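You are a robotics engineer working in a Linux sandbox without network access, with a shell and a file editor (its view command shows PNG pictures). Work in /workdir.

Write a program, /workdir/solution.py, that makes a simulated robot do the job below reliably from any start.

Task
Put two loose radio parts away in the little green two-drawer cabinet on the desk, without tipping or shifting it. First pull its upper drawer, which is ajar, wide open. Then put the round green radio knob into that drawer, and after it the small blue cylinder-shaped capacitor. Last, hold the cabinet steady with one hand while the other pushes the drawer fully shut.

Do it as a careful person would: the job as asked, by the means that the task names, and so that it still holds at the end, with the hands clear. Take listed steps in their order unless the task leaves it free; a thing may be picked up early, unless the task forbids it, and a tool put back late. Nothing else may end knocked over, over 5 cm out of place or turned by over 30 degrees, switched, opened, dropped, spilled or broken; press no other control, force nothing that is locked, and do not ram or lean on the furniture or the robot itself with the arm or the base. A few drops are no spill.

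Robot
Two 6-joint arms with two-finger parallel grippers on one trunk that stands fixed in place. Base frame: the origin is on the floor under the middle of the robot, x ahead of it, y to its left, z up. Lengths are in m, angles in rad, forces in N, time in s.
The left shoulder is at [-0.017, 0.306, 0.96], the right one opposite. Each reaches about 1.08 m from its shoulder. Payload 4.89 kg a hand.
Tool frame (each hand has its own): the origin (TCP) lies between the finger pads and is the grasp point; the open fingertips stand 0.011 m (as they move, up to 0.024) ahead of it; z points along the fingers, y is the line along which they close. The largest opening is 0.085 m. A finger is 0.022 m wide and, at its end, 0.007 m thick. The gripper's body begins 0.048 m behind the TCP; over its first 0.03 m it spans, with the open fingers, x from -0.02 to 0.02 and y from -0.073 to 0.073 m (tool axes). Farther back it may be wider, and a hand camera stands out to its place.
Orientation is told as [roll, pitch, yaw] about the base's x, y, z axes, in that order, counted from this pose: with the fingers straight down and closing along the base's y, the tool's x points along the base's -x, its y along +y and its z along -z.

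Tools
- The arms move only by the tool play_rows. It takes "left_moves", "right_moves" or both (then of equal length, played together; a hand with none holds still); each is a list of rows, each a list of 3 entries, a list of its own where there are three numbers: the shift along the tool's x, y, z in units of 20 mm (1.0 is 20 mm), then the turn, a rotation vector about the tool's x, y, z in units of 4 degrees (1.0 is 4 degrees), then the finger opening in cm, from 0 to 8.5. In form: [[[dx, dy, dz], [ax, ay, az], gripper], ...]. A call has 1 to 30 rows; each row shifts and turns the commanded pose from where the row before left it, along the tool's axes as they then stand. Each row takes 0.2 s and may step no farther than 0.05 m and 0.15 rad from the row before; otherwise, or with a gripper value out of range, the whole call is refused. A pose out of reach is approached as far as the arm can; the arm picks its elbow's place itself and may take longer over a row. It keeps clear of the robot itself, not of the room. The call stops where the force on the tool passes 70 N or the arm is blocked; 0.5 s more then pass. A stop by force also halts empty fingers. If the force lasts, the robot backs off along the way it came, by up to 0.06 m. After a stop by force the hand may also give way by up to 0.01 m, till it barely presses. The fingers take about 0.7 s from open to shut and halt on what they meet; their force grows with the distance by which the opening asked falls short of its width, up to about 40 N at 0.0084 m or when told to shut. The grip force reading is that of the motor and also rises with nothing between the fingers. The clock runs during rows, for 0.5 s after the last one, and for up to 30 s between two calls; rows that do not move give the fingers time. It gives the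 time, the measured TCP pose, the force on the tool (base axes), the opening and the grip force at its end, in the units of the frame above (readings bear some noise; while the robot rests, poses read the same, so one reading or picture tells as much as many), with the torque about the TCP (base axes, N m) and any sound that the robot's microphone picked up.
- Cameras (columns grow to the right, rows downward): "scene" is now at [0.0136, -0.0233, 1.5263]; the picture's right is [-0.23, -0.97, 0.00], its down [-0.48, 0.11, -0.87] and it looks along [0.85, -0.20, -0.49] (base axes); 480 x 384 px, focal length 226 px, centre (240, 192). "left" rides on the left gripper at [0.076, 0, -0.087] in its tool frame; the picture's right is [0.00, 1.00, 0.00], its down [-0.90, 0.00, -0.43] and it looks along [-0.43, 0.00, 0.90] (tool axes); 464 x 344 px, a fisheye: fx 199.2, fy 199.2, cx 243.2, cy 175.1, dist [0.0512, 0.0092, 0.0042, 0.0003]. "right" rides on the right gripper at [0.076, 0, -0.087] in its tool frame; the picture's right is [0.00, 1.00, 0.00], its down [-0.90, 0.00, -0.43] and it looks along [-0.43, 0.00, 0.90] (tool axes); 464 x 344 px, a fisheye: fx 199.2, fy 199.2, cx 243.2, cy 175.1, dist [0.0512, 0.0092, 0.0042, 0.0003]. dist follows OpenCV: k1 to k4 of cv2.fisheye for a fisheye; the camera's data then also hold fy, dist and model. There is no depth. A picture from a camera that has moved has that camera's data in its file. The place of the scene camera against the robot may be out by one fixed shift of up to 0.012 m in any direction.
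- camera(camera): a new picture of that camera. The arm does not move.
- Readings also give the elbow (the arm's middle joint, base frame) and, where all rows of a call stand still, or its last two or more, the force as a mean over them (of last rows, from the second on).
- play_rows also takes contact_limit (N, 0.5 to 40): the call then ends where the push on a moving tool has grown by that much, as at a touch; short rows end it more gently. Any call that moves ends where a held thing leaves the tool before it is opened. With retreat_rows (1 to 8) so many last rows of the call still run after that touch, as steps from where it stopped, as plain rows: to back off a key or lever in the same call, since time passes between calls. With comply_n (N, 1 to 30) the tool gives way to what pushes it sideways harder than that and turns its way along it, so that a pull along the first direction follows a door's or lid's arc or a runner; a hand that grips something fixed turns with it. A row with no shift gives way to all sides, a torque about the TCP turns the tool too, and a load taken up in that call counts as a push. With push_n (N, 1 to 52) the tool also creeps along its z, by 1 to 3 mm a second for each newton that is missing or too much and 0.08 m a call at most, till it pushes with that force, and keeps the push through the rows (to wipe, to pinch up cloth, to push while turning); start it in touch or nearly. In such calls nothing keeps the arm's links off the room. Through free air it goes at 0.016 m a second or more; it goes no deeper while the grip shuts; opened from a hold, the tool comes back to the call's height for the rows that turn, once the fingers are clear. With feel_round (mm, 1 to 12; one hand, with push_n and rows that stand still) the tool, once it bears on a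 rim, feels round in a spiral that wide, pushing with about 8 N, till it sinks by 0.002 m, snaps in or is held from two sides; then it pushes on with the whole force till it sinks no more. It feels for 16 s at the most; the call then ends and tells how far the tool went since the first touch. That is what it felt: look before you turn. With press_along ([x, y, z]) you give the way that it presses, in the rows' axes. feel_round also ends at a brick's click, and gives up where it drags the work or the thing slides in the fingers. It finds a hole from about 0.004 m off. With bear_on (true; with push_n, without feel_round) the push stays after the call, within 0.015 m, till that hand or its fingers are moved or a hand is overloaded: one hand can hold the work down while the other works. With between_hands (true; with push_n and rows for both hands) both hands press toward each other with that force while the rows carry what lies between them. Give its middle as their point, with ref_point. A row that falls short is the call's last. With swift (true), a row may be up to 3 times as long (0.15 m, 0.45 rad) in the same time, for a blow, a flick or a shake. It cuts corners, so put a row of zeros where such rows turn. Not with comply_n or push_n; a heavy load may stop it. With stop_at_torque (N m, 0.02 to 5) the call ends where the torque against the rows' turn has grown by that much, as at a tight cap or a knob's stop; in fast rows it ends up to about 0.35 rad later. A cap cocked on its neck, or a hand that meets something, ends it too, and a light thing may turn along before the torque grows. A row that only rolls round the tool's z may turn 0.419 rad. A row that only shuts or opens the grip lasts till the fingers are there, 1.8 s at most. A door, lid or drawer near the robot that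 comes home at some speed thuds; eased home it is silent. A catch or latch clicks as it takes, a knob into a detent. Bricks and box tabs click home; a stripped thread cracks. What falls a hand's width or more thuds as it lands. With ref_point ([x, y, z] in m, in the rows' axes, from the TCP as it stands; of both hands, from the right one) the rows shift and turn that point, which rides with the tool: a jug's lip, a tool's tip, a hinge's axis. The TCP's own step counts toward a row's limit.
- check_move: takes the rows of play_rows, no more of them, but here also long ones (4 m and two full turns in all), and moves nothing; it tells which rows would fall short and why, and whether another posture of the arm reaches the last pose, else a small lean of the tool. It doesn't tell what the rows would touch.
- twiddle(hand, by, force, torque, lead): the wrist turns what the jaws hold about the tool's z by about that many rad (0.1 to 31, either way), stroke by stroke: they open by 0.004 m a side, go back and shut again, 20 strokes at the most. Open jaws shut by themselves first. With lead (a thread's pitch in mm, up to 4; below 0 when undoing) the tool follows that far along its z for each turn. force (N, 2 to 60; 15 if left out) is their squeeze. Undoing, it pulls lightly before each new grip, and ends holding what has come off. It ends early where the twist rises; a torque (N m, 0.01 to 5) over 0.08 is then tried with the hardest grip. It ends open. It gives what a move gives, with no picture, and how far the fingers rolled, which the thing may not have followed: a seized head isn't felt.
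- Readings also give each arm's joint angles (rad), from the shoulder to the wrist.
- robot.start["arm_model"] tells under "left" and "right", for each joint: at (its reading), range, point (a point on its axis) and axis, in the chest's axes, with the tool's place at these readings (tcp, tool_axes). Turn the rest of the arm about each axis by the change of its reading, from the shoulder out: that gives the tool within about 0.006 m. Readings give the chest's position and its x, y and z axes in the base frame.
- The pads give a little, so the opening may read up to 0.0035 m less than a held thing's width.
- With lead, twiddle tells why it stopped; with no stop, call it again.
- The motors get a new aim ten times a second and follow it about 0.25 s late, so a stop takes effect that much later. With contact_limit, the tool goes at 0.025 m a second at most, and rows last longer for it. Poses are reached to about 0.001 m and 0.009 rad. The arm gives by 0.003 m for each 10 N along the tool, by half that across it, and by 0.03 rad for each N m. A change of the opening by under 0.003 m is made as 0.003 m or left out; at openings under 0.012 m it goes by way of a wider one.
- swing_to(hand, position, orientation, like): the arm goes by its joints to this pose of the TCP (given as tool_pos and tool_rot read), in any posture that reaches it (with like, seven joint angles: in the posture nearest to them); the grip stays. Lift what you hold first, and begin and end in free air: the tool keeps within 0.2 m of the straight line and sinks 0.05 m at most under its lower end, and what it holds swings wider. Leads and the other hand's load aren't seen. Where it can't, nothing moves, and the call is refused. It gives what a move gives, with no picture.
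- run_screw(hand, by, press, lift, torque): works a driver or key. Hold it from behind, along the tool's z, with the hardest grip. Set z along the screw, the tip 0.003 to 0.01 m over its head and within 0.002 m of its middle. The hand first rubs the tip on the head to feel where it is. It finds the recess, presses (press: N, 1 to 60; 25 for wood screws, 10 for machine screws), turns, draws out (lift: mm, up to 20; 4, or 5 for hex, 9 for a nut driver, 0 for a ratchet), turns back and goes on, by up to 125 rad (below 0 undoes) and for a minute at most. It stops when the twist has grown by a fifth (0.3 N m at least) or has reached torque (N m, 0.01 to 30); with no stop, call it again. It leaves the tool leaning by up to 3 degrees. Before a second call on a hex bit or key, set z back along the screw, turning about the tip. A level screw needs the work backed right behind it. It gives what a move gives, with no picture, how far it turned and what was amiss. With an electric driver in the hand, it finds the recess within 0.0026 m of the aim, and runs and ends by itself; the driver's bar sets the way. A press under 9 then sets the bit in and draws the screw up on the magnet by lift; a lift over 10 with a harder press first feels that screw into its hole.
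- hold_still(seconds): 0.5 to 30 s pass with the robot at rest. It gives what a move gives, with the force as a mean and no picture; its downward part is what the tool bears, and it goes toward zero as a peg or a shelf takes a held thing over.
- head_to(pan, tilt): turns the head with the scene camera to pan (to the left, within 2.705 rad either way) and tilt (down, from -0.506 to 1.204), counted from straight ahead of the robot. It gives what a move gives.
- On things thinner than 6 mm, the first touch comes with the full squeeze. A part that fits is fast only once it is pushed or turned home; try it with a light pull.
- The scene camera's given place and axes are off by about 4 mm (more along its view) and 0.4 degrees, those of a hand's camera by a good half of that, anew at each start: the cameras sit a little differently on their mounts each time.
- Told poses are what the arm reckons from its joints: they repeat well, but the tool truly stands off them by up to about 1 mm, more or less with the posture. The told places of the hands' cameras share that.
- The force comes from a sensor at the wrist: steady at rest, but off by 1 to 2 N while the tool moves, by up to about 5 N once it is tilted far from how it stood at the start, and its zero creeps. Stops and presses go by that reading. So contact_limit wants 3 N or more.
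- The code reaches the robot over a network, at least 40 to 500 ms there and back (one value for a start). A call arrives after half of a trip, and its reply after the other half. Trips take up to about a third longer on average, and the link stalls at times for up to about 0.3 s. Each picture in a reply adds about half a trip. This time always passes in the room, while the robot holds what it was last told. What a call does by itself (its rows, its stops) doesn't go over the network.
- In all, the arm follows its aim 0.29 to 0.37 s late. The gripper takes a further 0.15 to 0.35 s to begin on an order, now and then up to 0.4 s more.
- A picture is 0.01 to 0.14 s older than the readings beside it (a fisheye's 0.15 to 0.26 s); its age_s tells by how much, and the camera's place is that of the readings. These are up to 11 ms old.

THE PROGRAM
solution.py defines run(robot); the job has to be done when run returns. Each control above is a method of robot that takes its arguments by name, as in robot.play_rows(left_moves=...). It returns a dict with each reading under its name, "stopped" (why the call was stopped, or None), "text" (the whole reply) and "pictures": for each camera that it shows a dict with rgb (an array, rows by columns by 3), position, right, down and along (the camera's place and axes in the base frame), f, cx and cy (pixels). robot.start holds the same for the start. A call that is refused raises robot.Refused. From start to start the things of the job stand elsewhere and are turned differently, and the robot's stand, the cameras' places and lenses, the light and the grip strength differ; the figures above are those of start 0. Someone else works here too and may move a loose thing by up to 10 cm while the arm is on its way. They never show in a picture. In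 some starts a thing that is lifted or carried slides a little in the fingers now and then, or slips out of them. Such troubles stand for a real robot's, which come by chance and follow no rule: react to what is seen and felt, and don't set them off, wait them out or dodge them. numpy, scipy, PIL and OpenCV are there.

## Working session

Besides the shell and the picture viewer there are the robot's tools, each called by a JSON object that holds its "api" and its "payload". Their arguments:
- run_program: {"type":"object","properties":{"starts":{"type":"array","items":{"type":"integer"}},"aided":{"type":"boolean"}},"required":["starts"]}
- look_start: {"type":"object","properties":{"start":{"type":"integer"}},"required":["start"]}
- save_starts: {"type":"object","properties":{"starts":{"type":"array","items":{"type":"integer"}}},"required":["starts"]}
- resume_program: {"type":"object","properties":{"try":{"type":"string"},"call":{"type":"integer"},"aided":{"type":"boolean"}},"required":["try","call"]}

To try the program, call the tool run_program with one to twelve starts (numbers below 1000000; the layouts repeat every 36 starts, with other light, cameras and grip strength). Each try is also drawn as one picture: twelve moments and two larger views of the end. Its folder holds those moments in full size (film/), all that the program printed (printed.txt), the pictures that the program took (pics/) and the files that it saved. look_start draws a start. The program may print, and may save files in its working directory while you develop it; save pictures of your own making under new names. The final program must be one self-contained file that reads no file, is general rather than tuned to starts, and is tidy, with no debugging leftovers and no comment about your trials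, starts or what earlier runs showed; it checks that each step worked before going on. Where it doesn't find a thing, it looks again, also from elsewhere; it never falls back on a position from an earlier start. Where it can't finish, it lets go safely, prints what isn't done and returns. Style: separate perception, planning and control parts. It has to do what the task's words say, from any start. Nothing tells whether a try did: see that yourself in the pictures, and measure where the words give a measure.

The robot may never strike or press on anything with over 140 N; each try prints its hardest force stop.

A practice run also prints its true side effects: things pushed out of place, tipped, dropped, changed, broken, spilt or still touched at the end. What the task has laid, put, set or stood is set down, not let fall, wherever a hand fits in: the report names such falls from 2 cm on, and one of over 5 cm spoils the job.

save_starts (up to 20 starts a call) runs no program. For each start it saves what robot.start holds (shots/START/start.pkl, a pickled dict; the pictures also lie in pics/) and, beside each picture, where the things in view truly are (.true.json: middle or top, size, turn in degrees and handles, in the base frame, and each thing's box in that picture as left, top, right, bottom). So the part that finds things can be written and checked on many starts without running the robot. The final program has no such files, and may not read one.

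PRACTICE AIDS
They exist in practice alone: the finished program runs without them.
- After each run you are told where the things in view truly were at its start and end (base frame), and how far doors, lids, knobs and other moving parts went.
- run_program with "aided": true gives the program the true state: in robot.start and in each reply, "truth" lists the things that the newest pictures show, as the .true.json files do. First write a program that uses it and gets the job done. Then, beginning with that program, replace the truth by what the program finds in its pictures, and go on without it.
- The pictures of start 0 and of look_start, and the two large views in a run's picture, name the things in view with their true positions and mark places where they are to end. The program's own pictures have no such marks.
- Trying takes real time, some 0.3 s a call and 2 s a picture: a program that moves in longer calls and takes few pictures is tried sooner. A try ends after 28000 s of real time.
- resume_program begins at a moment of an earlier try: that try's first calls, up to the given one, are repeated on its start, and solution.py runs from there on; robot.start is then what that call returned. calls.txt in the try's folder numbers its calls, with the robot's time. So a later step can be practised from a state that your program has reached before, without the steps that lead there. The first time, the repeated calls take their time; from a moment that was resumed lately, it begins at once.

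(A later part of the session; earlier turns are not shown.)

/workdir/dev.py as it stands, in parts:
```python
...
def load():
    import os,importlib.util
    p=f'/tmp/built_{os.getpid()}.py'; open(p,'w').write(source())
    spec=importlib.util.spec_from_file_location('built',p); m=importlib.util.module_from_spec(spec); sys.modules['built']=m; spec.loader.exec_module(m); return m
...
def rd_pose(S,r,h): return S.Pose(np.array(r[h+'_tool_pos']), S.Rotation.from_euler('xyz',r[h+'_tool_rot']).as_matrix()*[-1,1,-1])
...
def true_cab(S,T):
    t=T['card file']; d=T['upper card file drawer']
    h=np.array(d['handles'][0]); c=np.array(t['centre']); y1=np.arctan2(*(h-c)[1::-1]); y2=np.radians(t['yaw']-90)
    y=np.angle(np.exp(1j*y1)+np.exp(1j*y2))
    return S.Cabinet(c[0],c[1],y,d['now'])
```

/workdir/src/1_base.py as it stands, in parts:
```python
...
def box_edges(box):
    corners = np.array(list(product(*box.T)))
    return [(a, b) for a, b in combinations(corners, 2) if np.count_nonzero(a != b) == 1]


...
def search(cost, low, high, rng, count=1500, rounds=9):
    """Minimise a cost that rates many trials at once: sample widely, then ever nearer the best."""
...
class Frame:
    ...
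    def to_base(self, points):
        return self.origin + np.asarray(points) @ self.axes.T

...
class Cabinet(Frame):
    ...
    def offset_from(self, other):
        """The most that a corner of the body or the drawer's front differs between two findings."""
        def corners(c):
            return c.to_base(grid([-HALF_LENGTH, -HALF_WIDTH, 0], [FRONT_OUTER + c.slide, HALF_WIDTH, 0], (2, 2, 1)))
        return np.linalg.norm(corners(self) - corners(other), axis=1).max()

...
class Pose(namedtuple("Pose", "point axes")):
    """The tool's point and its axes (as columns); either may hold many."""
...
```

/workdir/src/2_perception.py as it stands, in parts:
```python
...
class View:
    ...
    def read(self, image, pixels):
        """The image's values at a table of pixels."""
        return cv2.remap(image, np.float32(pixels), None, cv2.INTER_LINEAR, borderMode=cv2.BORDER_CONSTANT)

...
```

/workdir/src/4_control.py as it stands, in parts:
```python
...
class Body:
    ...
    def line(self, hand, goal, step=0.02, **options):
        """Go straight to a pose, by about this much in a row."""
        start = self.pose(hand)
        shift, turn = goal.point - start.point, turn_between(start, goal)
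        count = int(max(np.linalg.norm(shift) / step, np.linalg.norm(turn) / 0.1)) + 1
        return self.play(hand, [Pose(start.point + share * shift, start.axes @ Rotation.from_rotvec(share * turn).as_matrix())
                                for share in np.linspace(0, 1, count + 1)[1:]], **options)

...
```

View /workdir/v/a.png

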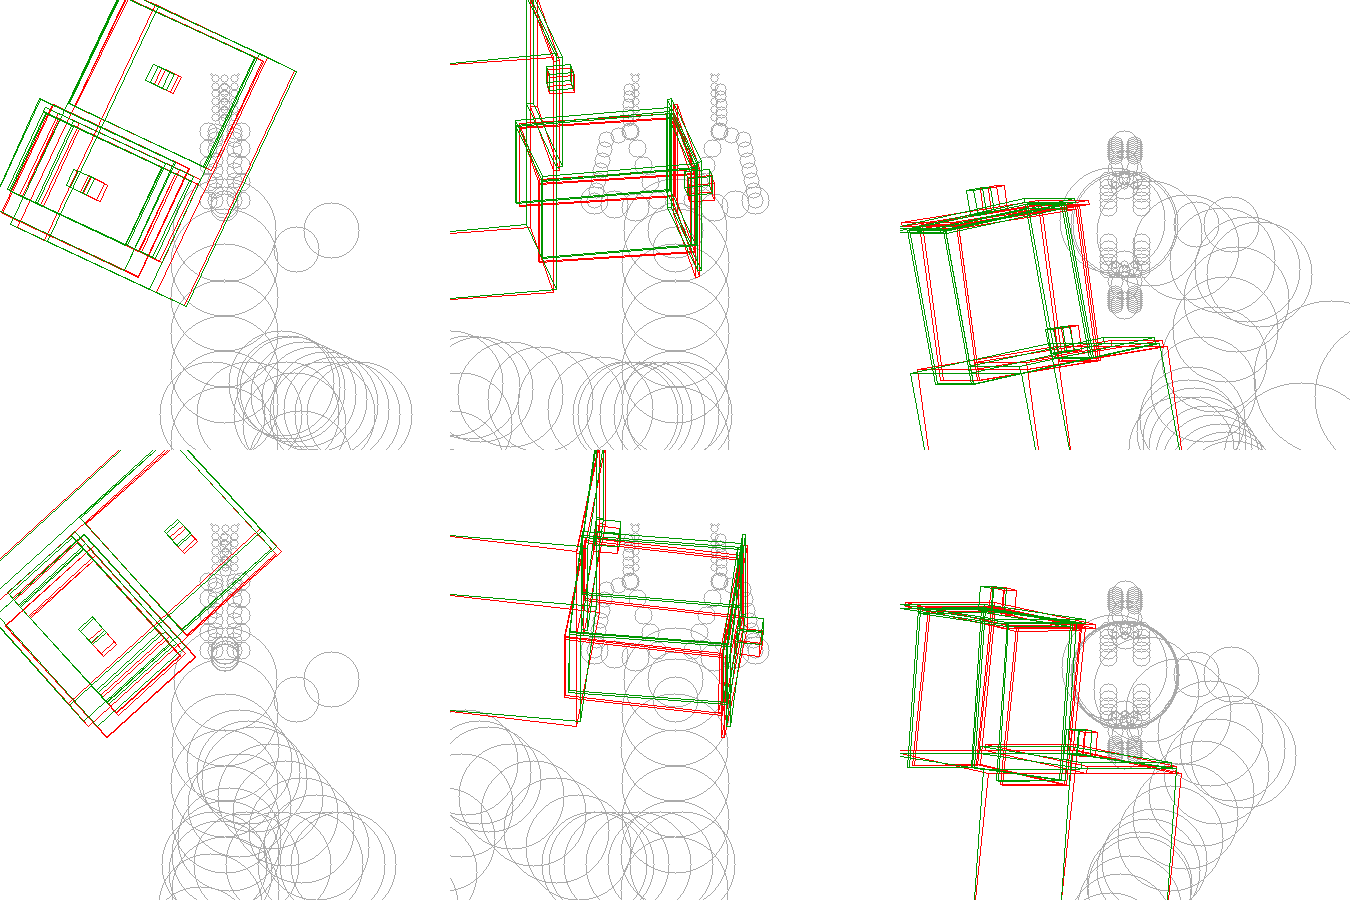

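```bash
cd /workdir; cat > t_free.py <<'E'
import dev,pickle,numpy as np,cv2,re,glob,sys
S=dev.load()
P=[];C=[]
for run in sorted(glob.glob('runs/0*/log.txt')):
    run=run[:-8]
    try: sh=pickle.load(open(run+'/shots.pkl','rb'))
    except Exception: continue
    if not isinstance(sh[0],dict): continue
    L=open(run+'/log.txt').read().splitlines(); cur=None
    for l in L:
        m=re.search(r'picture (\d+) (\w+)',l)
        if m: i=int(m[1]); cur=i if ('inspect' in sh[i]['who'] or 'confirm_cabinet' in sh[i]['who']) and 'card file' in sh[i]['truth'] else None; continue
        m=re.search(r"rows (\w+) \d+ \{'contact[^}]*\} (\[[^]]*\])",l)
        if m and cur is not None and m[1]==sh[cur]['cam'] and cur+1<len(sh) and '22' not in l[:50] and '4.5' not in l[:50]:
            s=sh[cur]; a,b=dev.true_cab(S,s['truth']),dev.true_cab(S,sh[cur+1]['truth'])
            if abs(a.slide-b.slide)>.003: continue
            q=S.Pose(np.array(eval(m[2])),dev.rd_pose(S,s['reading'],m[1]).axes)
            pts=np.concatenate([e[0]+(e[1]-e[0])*np.linspace(0,1,80)[:,None] for box in b.sheets for e in S.box_edges(box)])
            t=(b.to_base(pts)-q.point)@q.axes
            (C if b.offset_from(a)>.003 else P).append(t)
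            if b.offset_from(a)>.003: print(run,cur,l[:90])
P=np.concatenate(P);C=np.concatenate(C)
row=[]
for y0,y1 in((0,.012),(.012,.025),(.025,.04)):
    im=np.full((560,460,3),255,np.uint8); f=lambda x,z:(int(230+x*2600),int(80-z*2600))
    for x in np.arange(-.08,.081,.01): cv2.line(im,f(x,.03),f(x,-.2),(225,225,225) if abs(x)>.001 else (0,0,0))
    for z in np.arange(-.18,.03,.01): cv2.line(im,f(-.1,z),f(.1,z),(225,225,225) if round(z*100)%5 else (120,120,120))
    for A,col in((P,(0,150,0)),(C,(0,0,255))):
        for t in A[(np.abs(A[:,1])>=y0)&(np.abs(A[:,1])<y1)]: cv2.circle(im,f(t[0],t[2]),1,col,-1)
    row.append(im)
cv2.imwrite('v/a.png',np.hstack(row))
E
python t_free.py; sed -n 47,56p runs/010_start15/log.txt | cut -c1-190
```

```text
runs/010_start1 17  231.2      rows right 3 {'contact_limit': 6.0} [0.7093, -0.1481, 0.8095] F [-0.42, 0.76, 
runs/010_start1 17  233.1      rows right 14 {'contact_limit': 6.0} [0.7239, -0.15, 0.7785] F [-1.7, 1.29, 1.
runs/010_start29 11  185.0      rows right 3 {'contact_limit': 6.0} [0.8561, -0.2306, 0.7899] F [2.0, 0.21, 0.
runs/010_start29 11  188.1      rows right 14 {'contact_limit': 6.0} [0.8778, -0.2427, 0.7659] F [1.22, 1.01, 
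  62.3      rows right 3 {'contact_limit': 6.0} [0.8898, -0.337, 0.8035] F [-0.17, 0.7, 1.57] oF [-0.1, -0.3, 0.0] w 0.0539  
  64.4      rows right 14 {'contact_limit': 6.0} [0.8906, -0.3384, 0.7931] F [-0.1, 0.5, 1.0] oF [-0.1, -0.2, 0.3] w 0.0542 stopped in row 7 (right hand): the force on the tool changed by as
  66.5 !! pick_up the fingers met something on the way down
  66.5      rows right 1 {} [0.8883, -0.3366, 0.8036] F [-0.4, 0.5, 0.9] oF [-0.2, -0.3, 0.1] w 0.0542  
  67.5      rows right 2 {} [0.8907, -0.3323, 0.819] F [-0.7, 0.8, 0.8] oF [-0.2, -0.2, 0.2] w 0.0542  
  68.8      rows right 6 {} [0.8929, -0.3279, 0.8795] F [-0.1, 0.3, 1.2] oF [0.0, -0.1, 0.1] w 0.0539  
  70.8      rows right 10 {} [0.891, -0.3278, 0.9965] F [-0.4, 0.7, 0.9] oF [-0.1, -0.3, -0.1] w 0.0542  
  73.6 >> find knob (real 158)
  73.6 >> sight knob (real 158)
  73.6    plan right Look c0.2 m3.05 [-0.894 -0.005 -0.165  0.341]
```

View /workdir/v/a.png

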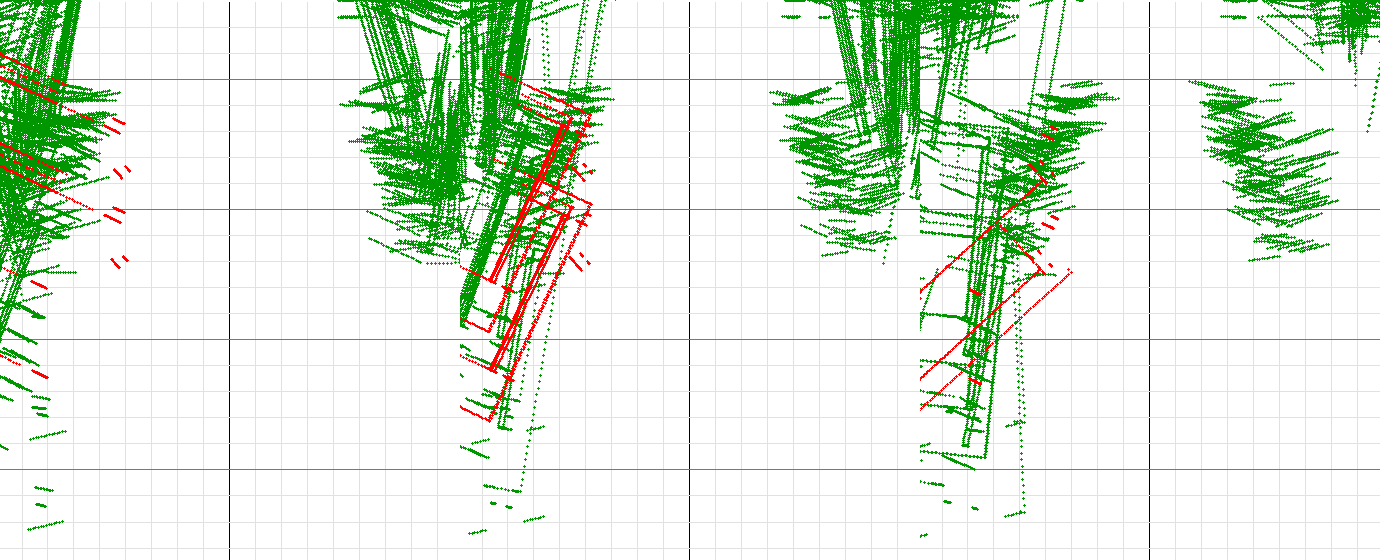

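```bash
cd /workdir && wc -l src/* && cat src/1_base.py
```

```text
  338 src/1_base.py
  421 src/2_perception.py
  420 src/3_planning.py
  174 src/4_control.py
  363 src/5_job.py
   60 src/dev_log.py
 1776 total
"""Put the radio knob and the capacitor away in the upper drawer of the little green cabinet.

Parts: measures, geometry, perception, planning, control, and the job that ties them together.
Lengths are in m, angles in rad, forces in N.
"""
from collections import namedtuple
from copy import copy
from functools import lru_cache
from itertools import combinations, product

import cv2
import numpy as np
from scipy.optimize import least_squares
from scipy.spatial.transform import Rotation

# ======================================================================================
# Measures
# ======================================================================================

HANDS = ("right", "left")
OTHER = {"right": "left", "left": "right"}
UP = np.array([0.0, 0.0, 1.0])
FULLY_OPEN = 0.085
EYE = np.array([0.076, 0.0, -0.087])       # a hand's camera, in the tool's frame
GAZE = np.array([-0.24, 0.0, 0.97])        # the middle of what it sees past the fingers
DESK_HEIGHT = 0.735

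# The desk's frame is found in the pictures: x runs from the front edge to the wall, y to the
# left from the cupboard's inner end, z up from the top. Boxes are (low corner, high corner).
WORK_AREA = np.array([[0.022, -0.62], [0.52, 0.34]])     # the part of the top that is within the arms' reach
KEEP_OUT = np.array([
    [[0.520, -1.50, -0.70], [1.000, 1.500, 2.000]],    # wall with its fittings
    [[0.335, 0.072, 0.345], [0.600, 0.900, 2.000]],    # shelves
    [[0.275, -0.42, 0.000], [0.335, -0.355, 0.415]],   # monitor, which stands askew, in three pieces
    [[0.250, -0.53, 0.000], [0.320, -0.420, 0.415]],
    [[0.165, -0.90, 0.000], [0.350, -0.530, 0.415]],
    [[0.410, -0.50, 0.000], [0.600, -0.045, 0.050]],   # oddments along the wall
    [[0.408, 0.112, 0.000], [0.600, 0.174, 0.152]],    # carton
    [[0.325, 0.250, 0.000], [0.600, 0.900, 0.040]],    # adding machine and trays
    [[0.420, 0.250, 0.000], [0.600, 0.900, 0.080]],
    [[0.000, 0.225, 0.000], [0.290, 0.900, 0.022]],    # piles of paper
    [[-0.45, -0.50, -0.70], [-0.200, 0.000, 0.150]],   # back of the chair
])

# The cabinet's frame: x is the way its drawers come out, z up from the desk, origin under its middle.
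HALF_LENGTH, HALF_WIDTH, CABINET_TOP = 0.080, 0.060, 0.200
FRONT_INNER, FRONT_OUTER, FRONT_HALF, FRONT_FOOT, FRONT_TOP = 0.082, 0.085, 0.0585, 0.103, 0.195
TRAY_HALF, TRAY_FLOOR, TRAY_RIM = 0.050, 0.111, 0.177
TRAVEL, AJAR = 0.116, 0.025

# A kind of part: its outline as stacked cylinders (radius, foot, top), the width at which it is gripped,
# how far over its foot the fingertips take it when it stands, and how much of its colour a view shows.
Kind = namedtuple("Kind", "name cylinders grip_width tip_height shown_area")
KNOB = Kind("knob", ((0.014, 0.0, 0.005), (0.0095, 0.005, 0.017)), 0.019, 0.0065, 4.5e-4)
CAPACITOR = Kind("capacitor", ((0.009, 0.0, 0.028),), 0.018, 0.010, 2.5e-4)
KINDS = (KNOB, CAPACITOR)


class Trouble(Exception):
    """A step did not work out."""


# ======================================================================================
# Geometry
# ======================================================================================

def unit(v):
    return v / np.linalg.norm(v, axis=-1, keepdims=True)


def dot(a, b):
    return (a * b).sum(-1)


def level(angle):
    """The horizontal unit vector of a heading."""
    return np.stack([np.cos(angle), np.sin(angle), np.zeros_like(angle)], -1)


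def grid(low, high, counts):
    """Evenly spread points that fill a box."""
    return np.array(list(product(*map(np.linspace, low, high, counts))))


def box_edges(box):
    corners = np.array(list(product(*box.T)))
    return [(a, b) for a, b in combinations(corners, 2) if np.count_nonzero(a != b) == 1]


def box_distance(points, boxes):
    """Signed distance from each point to the nearest box."""
    x, y, z = np.moveaxis(points, -1, 0).astype(np.float32, order="C")
    nearest = np.full(x.shape, np.inf, np.float32)
    for low, high in np.float32(boxes):
        a, b, c = (np.maximum(lo - v, v - hi) for v, lo, hi in zip((x, y, z), low, high))
        outside = np.sqrt(np.maximum(a, 0) ** 2 + np.maximum(b, 0) ** 2 + np.maximum(c, 0) ** 2)
        np.minimum(nearest, outside + np.minimum(np.maximum(np.maximum(a, b), c), 0), out=nearest)
    return nearest


def ball_gap(balls, others):
    """The least gap between two sets of balls (centres, radii); the first may be many sets."""
    a, b = np.float32(balls[0]), np.float32(others[0])
    squares = dot(a, a)[..., None] + dot(b, b)[..., None, :] - 2 * a @ np.swapaxes(b, -1, -2)
    return ((np.sqrt(np.abs(squares)) - np.float32(others[1])).min(-1) - balls[1]).min(-1)


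def join_balls(sets):
    return np.concatenate([centres for centres, _ in sets], -2), np.concatenate([radii for _, radii in sets])


def cast(origin, rays, boxes):
    """How far each ray goes until it meets a box (inf for none), and a number for the face it meets."""
    steps = (boxes - origin) / np.where(np.abs(rays) < 1e-9, 1e-9, rays)[:, None, None]
    enter, leave = steps.min(2), steps.max(2).min(2)
    reach = np.where((enter.max(2) < leave) & (leave > 0), enter.max(2), np.inf)
    first, each = reach.argmin(1), np.arange(len(rays))
    distance = reach[each, first]
    return distance, np.where(np.isinf(distance), -1, 3 * first + enter[each, first].argmax(1))


def search(cost, low, high, rng, count=1500, rounds=9):
    """Minimise a cost that rates many trials at once: sample widely, then ever nearer the best."""
    low, high = np.asarray(low, float), np.asarray(high, float)
    trials = rng.uniform(low, high, (count, len(low)))
    costs = cost(trials)
    for spread in np.geomspace(0.1, 0.004, rounds):
        best = np.argsort(costs)[:max(10, int(count * spread / 4))]
        parents, one, another = trials[rng.choice(best, (3, count // 4))]
        size, blind = rng.uniform(0.1, 1.2, (len(parents), 1)), rng.random((len(parents), 1)) < 0.5
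        step = np.where(blind, rng.normal(size=parents.shape) * spread * (high - low), one - another)
        children = np.clip(parents + size * step, low, high)
        trials, costs = np.r_[trials[best], children], np.r_[costs[best], cost(children)]
    return trials[costs.argmin()], costs.min()


class Frame:
    """A frame on the desk's top, turned about the vertical."""

    def __init__(self, x, y, yaw):
        self.origin, self.yaw = np.array([x, y, DESK_HEIGHT]), yaw
        self.axes = np.stack([level(yaw), level(yaw + np.pi / 2), UP], -1)

    def to_base(self, points):
        return self.origin + np.asarray(points) @ self.axes.T

    def to_local(self, points):
        return (points - self.origin) @ self.axes

    def pose(self, point, axes):
        """A tool's pose given in this frame, in the base frame."""
        return Pose(self.to_base(point), self.axes @ axes)


class Cabinet(Frame):
    """The cabinet's place and how far its upper drawer is out."""

    def __init__(self, x, y, yaw, slide):
        super().__init__(x, y, yaw)
        self.slide, self.outward = slide, self.axes[:, 0]
        self.state = np.array([x, y, yaw, slide])
        end = FRONT_INNER + slide
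        self.body = np.array([
            [[-HALF_LENGTH, -HALF_WIDTH, 0], [HALF_LENGTH, HALF_WIDTH, CABINET_TOP]],
            [[HALF_LENGTH, -FRONT_HALF, 0.004], [FRONT_OUTER, FRONT_HALF, 0.097]]])
        self.front = np.array([[[end, -FRONT_HALF, FRONT_FOOT], [FRONT_OUTER + slide, FRONT_HALF, FRONT_TOP]]])
        self.walls = np.array([
            [[0.07, TRAY_HALF, TRAY_FLOOR], [end, TRAY_HALF + 0.002, TRAY_RIM]],
            [[0.07, -TRAY_HALF - 0.002, TRAY_FLOOR], [end, -TRAY_HALF, TRAY_RIM]],
            [[end - 0.003, -TRAY_HALF, TRAY_FLOOR], [end, TRAY_HALF, TRAY_RIM]]])
        self.floor = np.array([[[0.07, -TRAY_HALF - 0.002, 0.107], [end, TRAY_HALF + 0.002, TRAY_FLOOR]]])
        self.handles = np.array([[[FRONT_OUTER + out, -0.007, z - 0.007], [0.104 + out, 0.007, z + 0.007]]
                                 for out, z in ((0, 0.049), (slide, 0.148))])
        self.sheets = np.r_[self.body, self.front, self.walls, self.floor]
        self.boxes = np.r_[self.sheets, self.handles]
        self.middle = self.to_base([slide / 2, 0, CABINET_TOP])
        self.landmarks = self.to_base(grid([-0.03, -HALF_WIDTH, CABINET_TOP], [end, HALF_WIDTH, CABINET_TOP], (3, 2, 1)))

    def slid(self, slide):
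        return Cabinet(*self.state[:3], slide)

    def offset_from(self, other):
        """The most that a corner of the body or the drawer's front differs between two findings."""
        def corners(c):
            return c.to_base(grid([-HALF_LENGTH, -HALF_WIDTH, 0], [FRONT_OUTER + c.slide, HALF_WIDTH, 0], (2, 2, 1)))
        return np.linalg.norm(corners(self) - corners(other), axis=1).max()

    def holds(self, point):
        x, y, z = self.to_local(point)
        return self.slide - 0.06 < x < FRONT_INNER + self.slide and abs(y) < TRAY_HALF and TRAY_FLOOR < z < TRAY_RIM


class Part(namedtuple("Part", "kind centre axis")):
    """A loose part: the middle of its outline and the direction from its foot to its top."""

    @property
    def radius(self):
        return self.kind.cylinders[0][0]

    @property
    def height(self):
        return self.kind.cylinders[-1][2]

    @property
    def bulk(self):
        """Radius of a ball that stands in for it."""
        return max(self.radius, self.height / 2) + 0.001

    @property
    def upright(self):
        return abs(self.axis[2]) > 0.7

    def depth(self, rise):
        """How far it reaches under its middle when its axis has this upward share."""
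        return np.abs(rise) * self.height / 2 + self.radius * np.sqrt(np.clip(1 - rise ** 2, 0, 1))

    @property
    def foot(self):
        return self.centre[2] - self.depth(self.axis[2])


class Pose(namedtuple("Pose", "point axes")):
    """The tool's point and its axes (as columns); either may hold many."""

    def moved(self, shift):
        return Pose(self.point + shift, self.axes)

    def turn(self, direction):
        """A direction given in the tool's frame, in the base frame."""
        return self.axes @ direction

    def carry(self, points):
        """Points given in the tool's frame, in the base frame."""
        return self.point[..., None, :] + points @ np.swapaxes(self.axes, -1, -2)


def orient(yaw, roll, pitch):
    """Tool axes from fingers-down: pitch leans it about the closing line, roll tips that line."""
    return Rotation.from_euler("ZXY", np.stack([yaw, roll, pitch], -1)).as_matrix() * [-1, 1, -1]


def fingertip(opening):
    """How far ahead of the tool's point the fingertips are; they swing forward as they close."""
    return np.sqrt(0.0575 ** 2 - (opening / 2 - 0.0057) ** 2) - 0.033


Gripper = namedtuple("Gripper", "centres radii side corner blade rough_centres rough_radii")


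@lru_cache
def gripper(opening):
    """The hand as balls in the tool's frame. Marked: each ball's finger, tip corners, the fingers' ends."""
    half, tip = opening / 2, fingertip(opening)
    crank = 0.68 - 0.8 * opening / FULLY_OPEN
    inner, outer = (half + 0.0075, tip - 0.0445), (half + 0.0255, tip - 0.051)
    elbow = (0.0306 + 0.0317 * np.cos(crank), -0.083 + 0.0317 * np.sin(crank))
    bars = [((half + 0.0007, tip - 0.0007), (half + 0.0063, tip - 0.0007), 2, (-0.0103, 0.0103), 0.001),
            ((half + 0.0036, tip - 0.0036), (half + 0.0036, tip - 0.034), 6, (-0.0074, 0.0, 0.0074), 0.0037),
            ((half + 0.0080, tip - 0.0120), (half + 0.0090, tip - 0.036), 5, (0.0,), 0.0052),
            (inner, outer, 3, (-0.0075, 0.0075), 0.0065),
            (outer, elbow, 7, (-0.0075, 0.0075), 0.0065),
            (inner, (0.0132, -0.077), 5, (-0.013, 0.013), 0.007),
            (elbow, (0.0306, -0.083), 3, (0.0,), 0.011)]
    balls = [(x, side * y, z, radius, side, bar)
             for side in (-1, 1) for bar, (start, end, count, across, radius) in enumerate(bars)
             for y, z in np.linspace(start, end, count) for x in across]
    housing = [(0, 0, -0.100, 0.040), (0, 0, -0.125, 0.042), (0.055, 0, -0.115, 0.018), (0.082, 0, -0.100, 0.022)]
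    balls = np.array(balls + [(*ball, 0, len(bars)) for ball in housing])
    rough = np.array(housing + [(0, side * y, z, 0.02) for side in (-1, 1)
                                for y, z in ((half, tip - 0.012), inner, outer, elbow)])
    return Gripper(balls[:, :3], balls[:, 3], balls[:, 4], balls[:, 5] == 0, balls[:, 5] <= 2, rough[:, :3], rough[:, 3])


class Arm:
    """Kinematics of one arm, elbow up and wrist outward, with its lengths taken from the robot's model."""

    RANGE = np.array([[-1.3, -1.0, 0.0, 0.3, 0.3, -3.0], [1.7, 1.9, 2.7, 3.7, 2.85, 3.0]])

    def __init__(self, model, chest):
        points, axes = np.array(model["point"]), np.array(model["axis"])

        def apart(i, j, axis):
            return np.linalg.norm(np.cross(points[j] - points[i], axis))

        self.side, self.base = np.sign(axes[0, 2]), points[0] + chest
        self.upper, self.fore, self.neck = apart(1, 3, axes[1]), apart(3, 4, axes[1]), apart(5, 6, axes[6])
        self.offset = abs((points[5] - points[0]) @ axes[1])
        self.tool = abs((model["tcp"] - points[5]) @ axes[6])

    def forward(self, joints):
        """The tool's pose, and the links as balls (centres, radii)."""
        pan, lift, bend, nod, turn, spin = np.moveaxis(joints, -1, 0)[..., None]
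        out = level(self.side * pan[..., 0])
        inward = self.side * np.cross(UP, out)

        def leaning(angle):
            return np.sin(angle) * out + np.cos(angle) * UP

        elbow = self.base + self.upper * leaning(lift)
        wrist = elbow + self.fore * leaning(lift + bend)
        neck = leaning(lift + bend - nod + np.pi / 2)
        knuckle = wrist + self.offset * inward
        head = knuckle + self.neck * neck
        z = np.cos(turn) * inward - np.sin(turn) * leaning(lift + bend - nod)
        x = -np.cos(spin) * neck - self.side * np.sin(spin) * np.cross(z, neck)
        links = [((self.base + elbow) / 2 + 0.138 * inward, elbow + 0.138 * inward, 5, 0.06), (elbow, elbow + 0.07 * inward, 2, 0.06),
                 (elbow, wrist, 14, 0.04), (wrist - 0.015 * inward, knuckle, 7, 0.041),
                 (knuckle - 0.01 * neck, head + 0.01 * neck, 5, 0.041), (head - 0.02 * z, head + 0.09 * z, 5, 0.042)]
        centres = np.stack([a + (b - a) * t for a, b, count, _ in links for t in np.linspace(0, 1, count)], -2)
        radii = np.concatenate([np.full(count, radius) for _, _, count, radius in links])
        return Pose(head + self.tool * z, np.stack([x, np.cross(z, x), z], -1)), (centres, radii)

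    def inverse(self, pose):
        """The joints for a pose, and the reach that is left over (below 0: out of reach)."""
        x, z = pose.axes[..., 0], pose.axes[..., 2]
        head = pose.point - self.tool * z - self.base
        swing = np.arcsin(np.clip(self.offset / np.hypot(head[..., 0], head[..., 1]), -1, 1))
        heading = np.arctan2(head[..., 1], head[..., 0]) - self.side * swing
        out = level(heading)
        droop = np.arctan2(-dot(z, out), -z[..., 2])
        neck = np.cos(droop)[..., None] * out - np.sin(droop)[..., None] * UP
        ahead, above = dot(head - self.neck * neck, out), (head - self.neck * neck)[..., 2]
        span = np.hypot(ahead, above)
        bend = np.arccos(np.clip((span ** 2 - self.upper ** 2 - self.fore ** 2) / (2 * self.upper * self.fore), -1, 1))
        lift = np.arctan2(ahead, above) - np.arctan2(self.fore * np.sin(bend), self.upper + self.fore * np.cos(bend))
        turn = np.arccos(np.clip(dot(z, self.side * np.cross(UP, out)), -1, 1))
        spin = np.arctan2(-self.side * dot(x, np.cross(z, neck)), -dot(x, neck))
        joints = np.stack([self.side * heading, lift, bend, lift + bend - droop, turn, spin], -1)
        return joints, self.upper + self.fore - span

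    def balls(self, joints, opening, rough=False):
        """Links and hand together as (centres, radii)."""
        pose, links = self.forward(joints)
        hand = gripper(opening)
        centres, radii = (hand.rough_centres, hand.rough_radii) if rough else (hand.centres, hand.radii)
        return join_balls([links, (pose.carry(centres), radii)])
```

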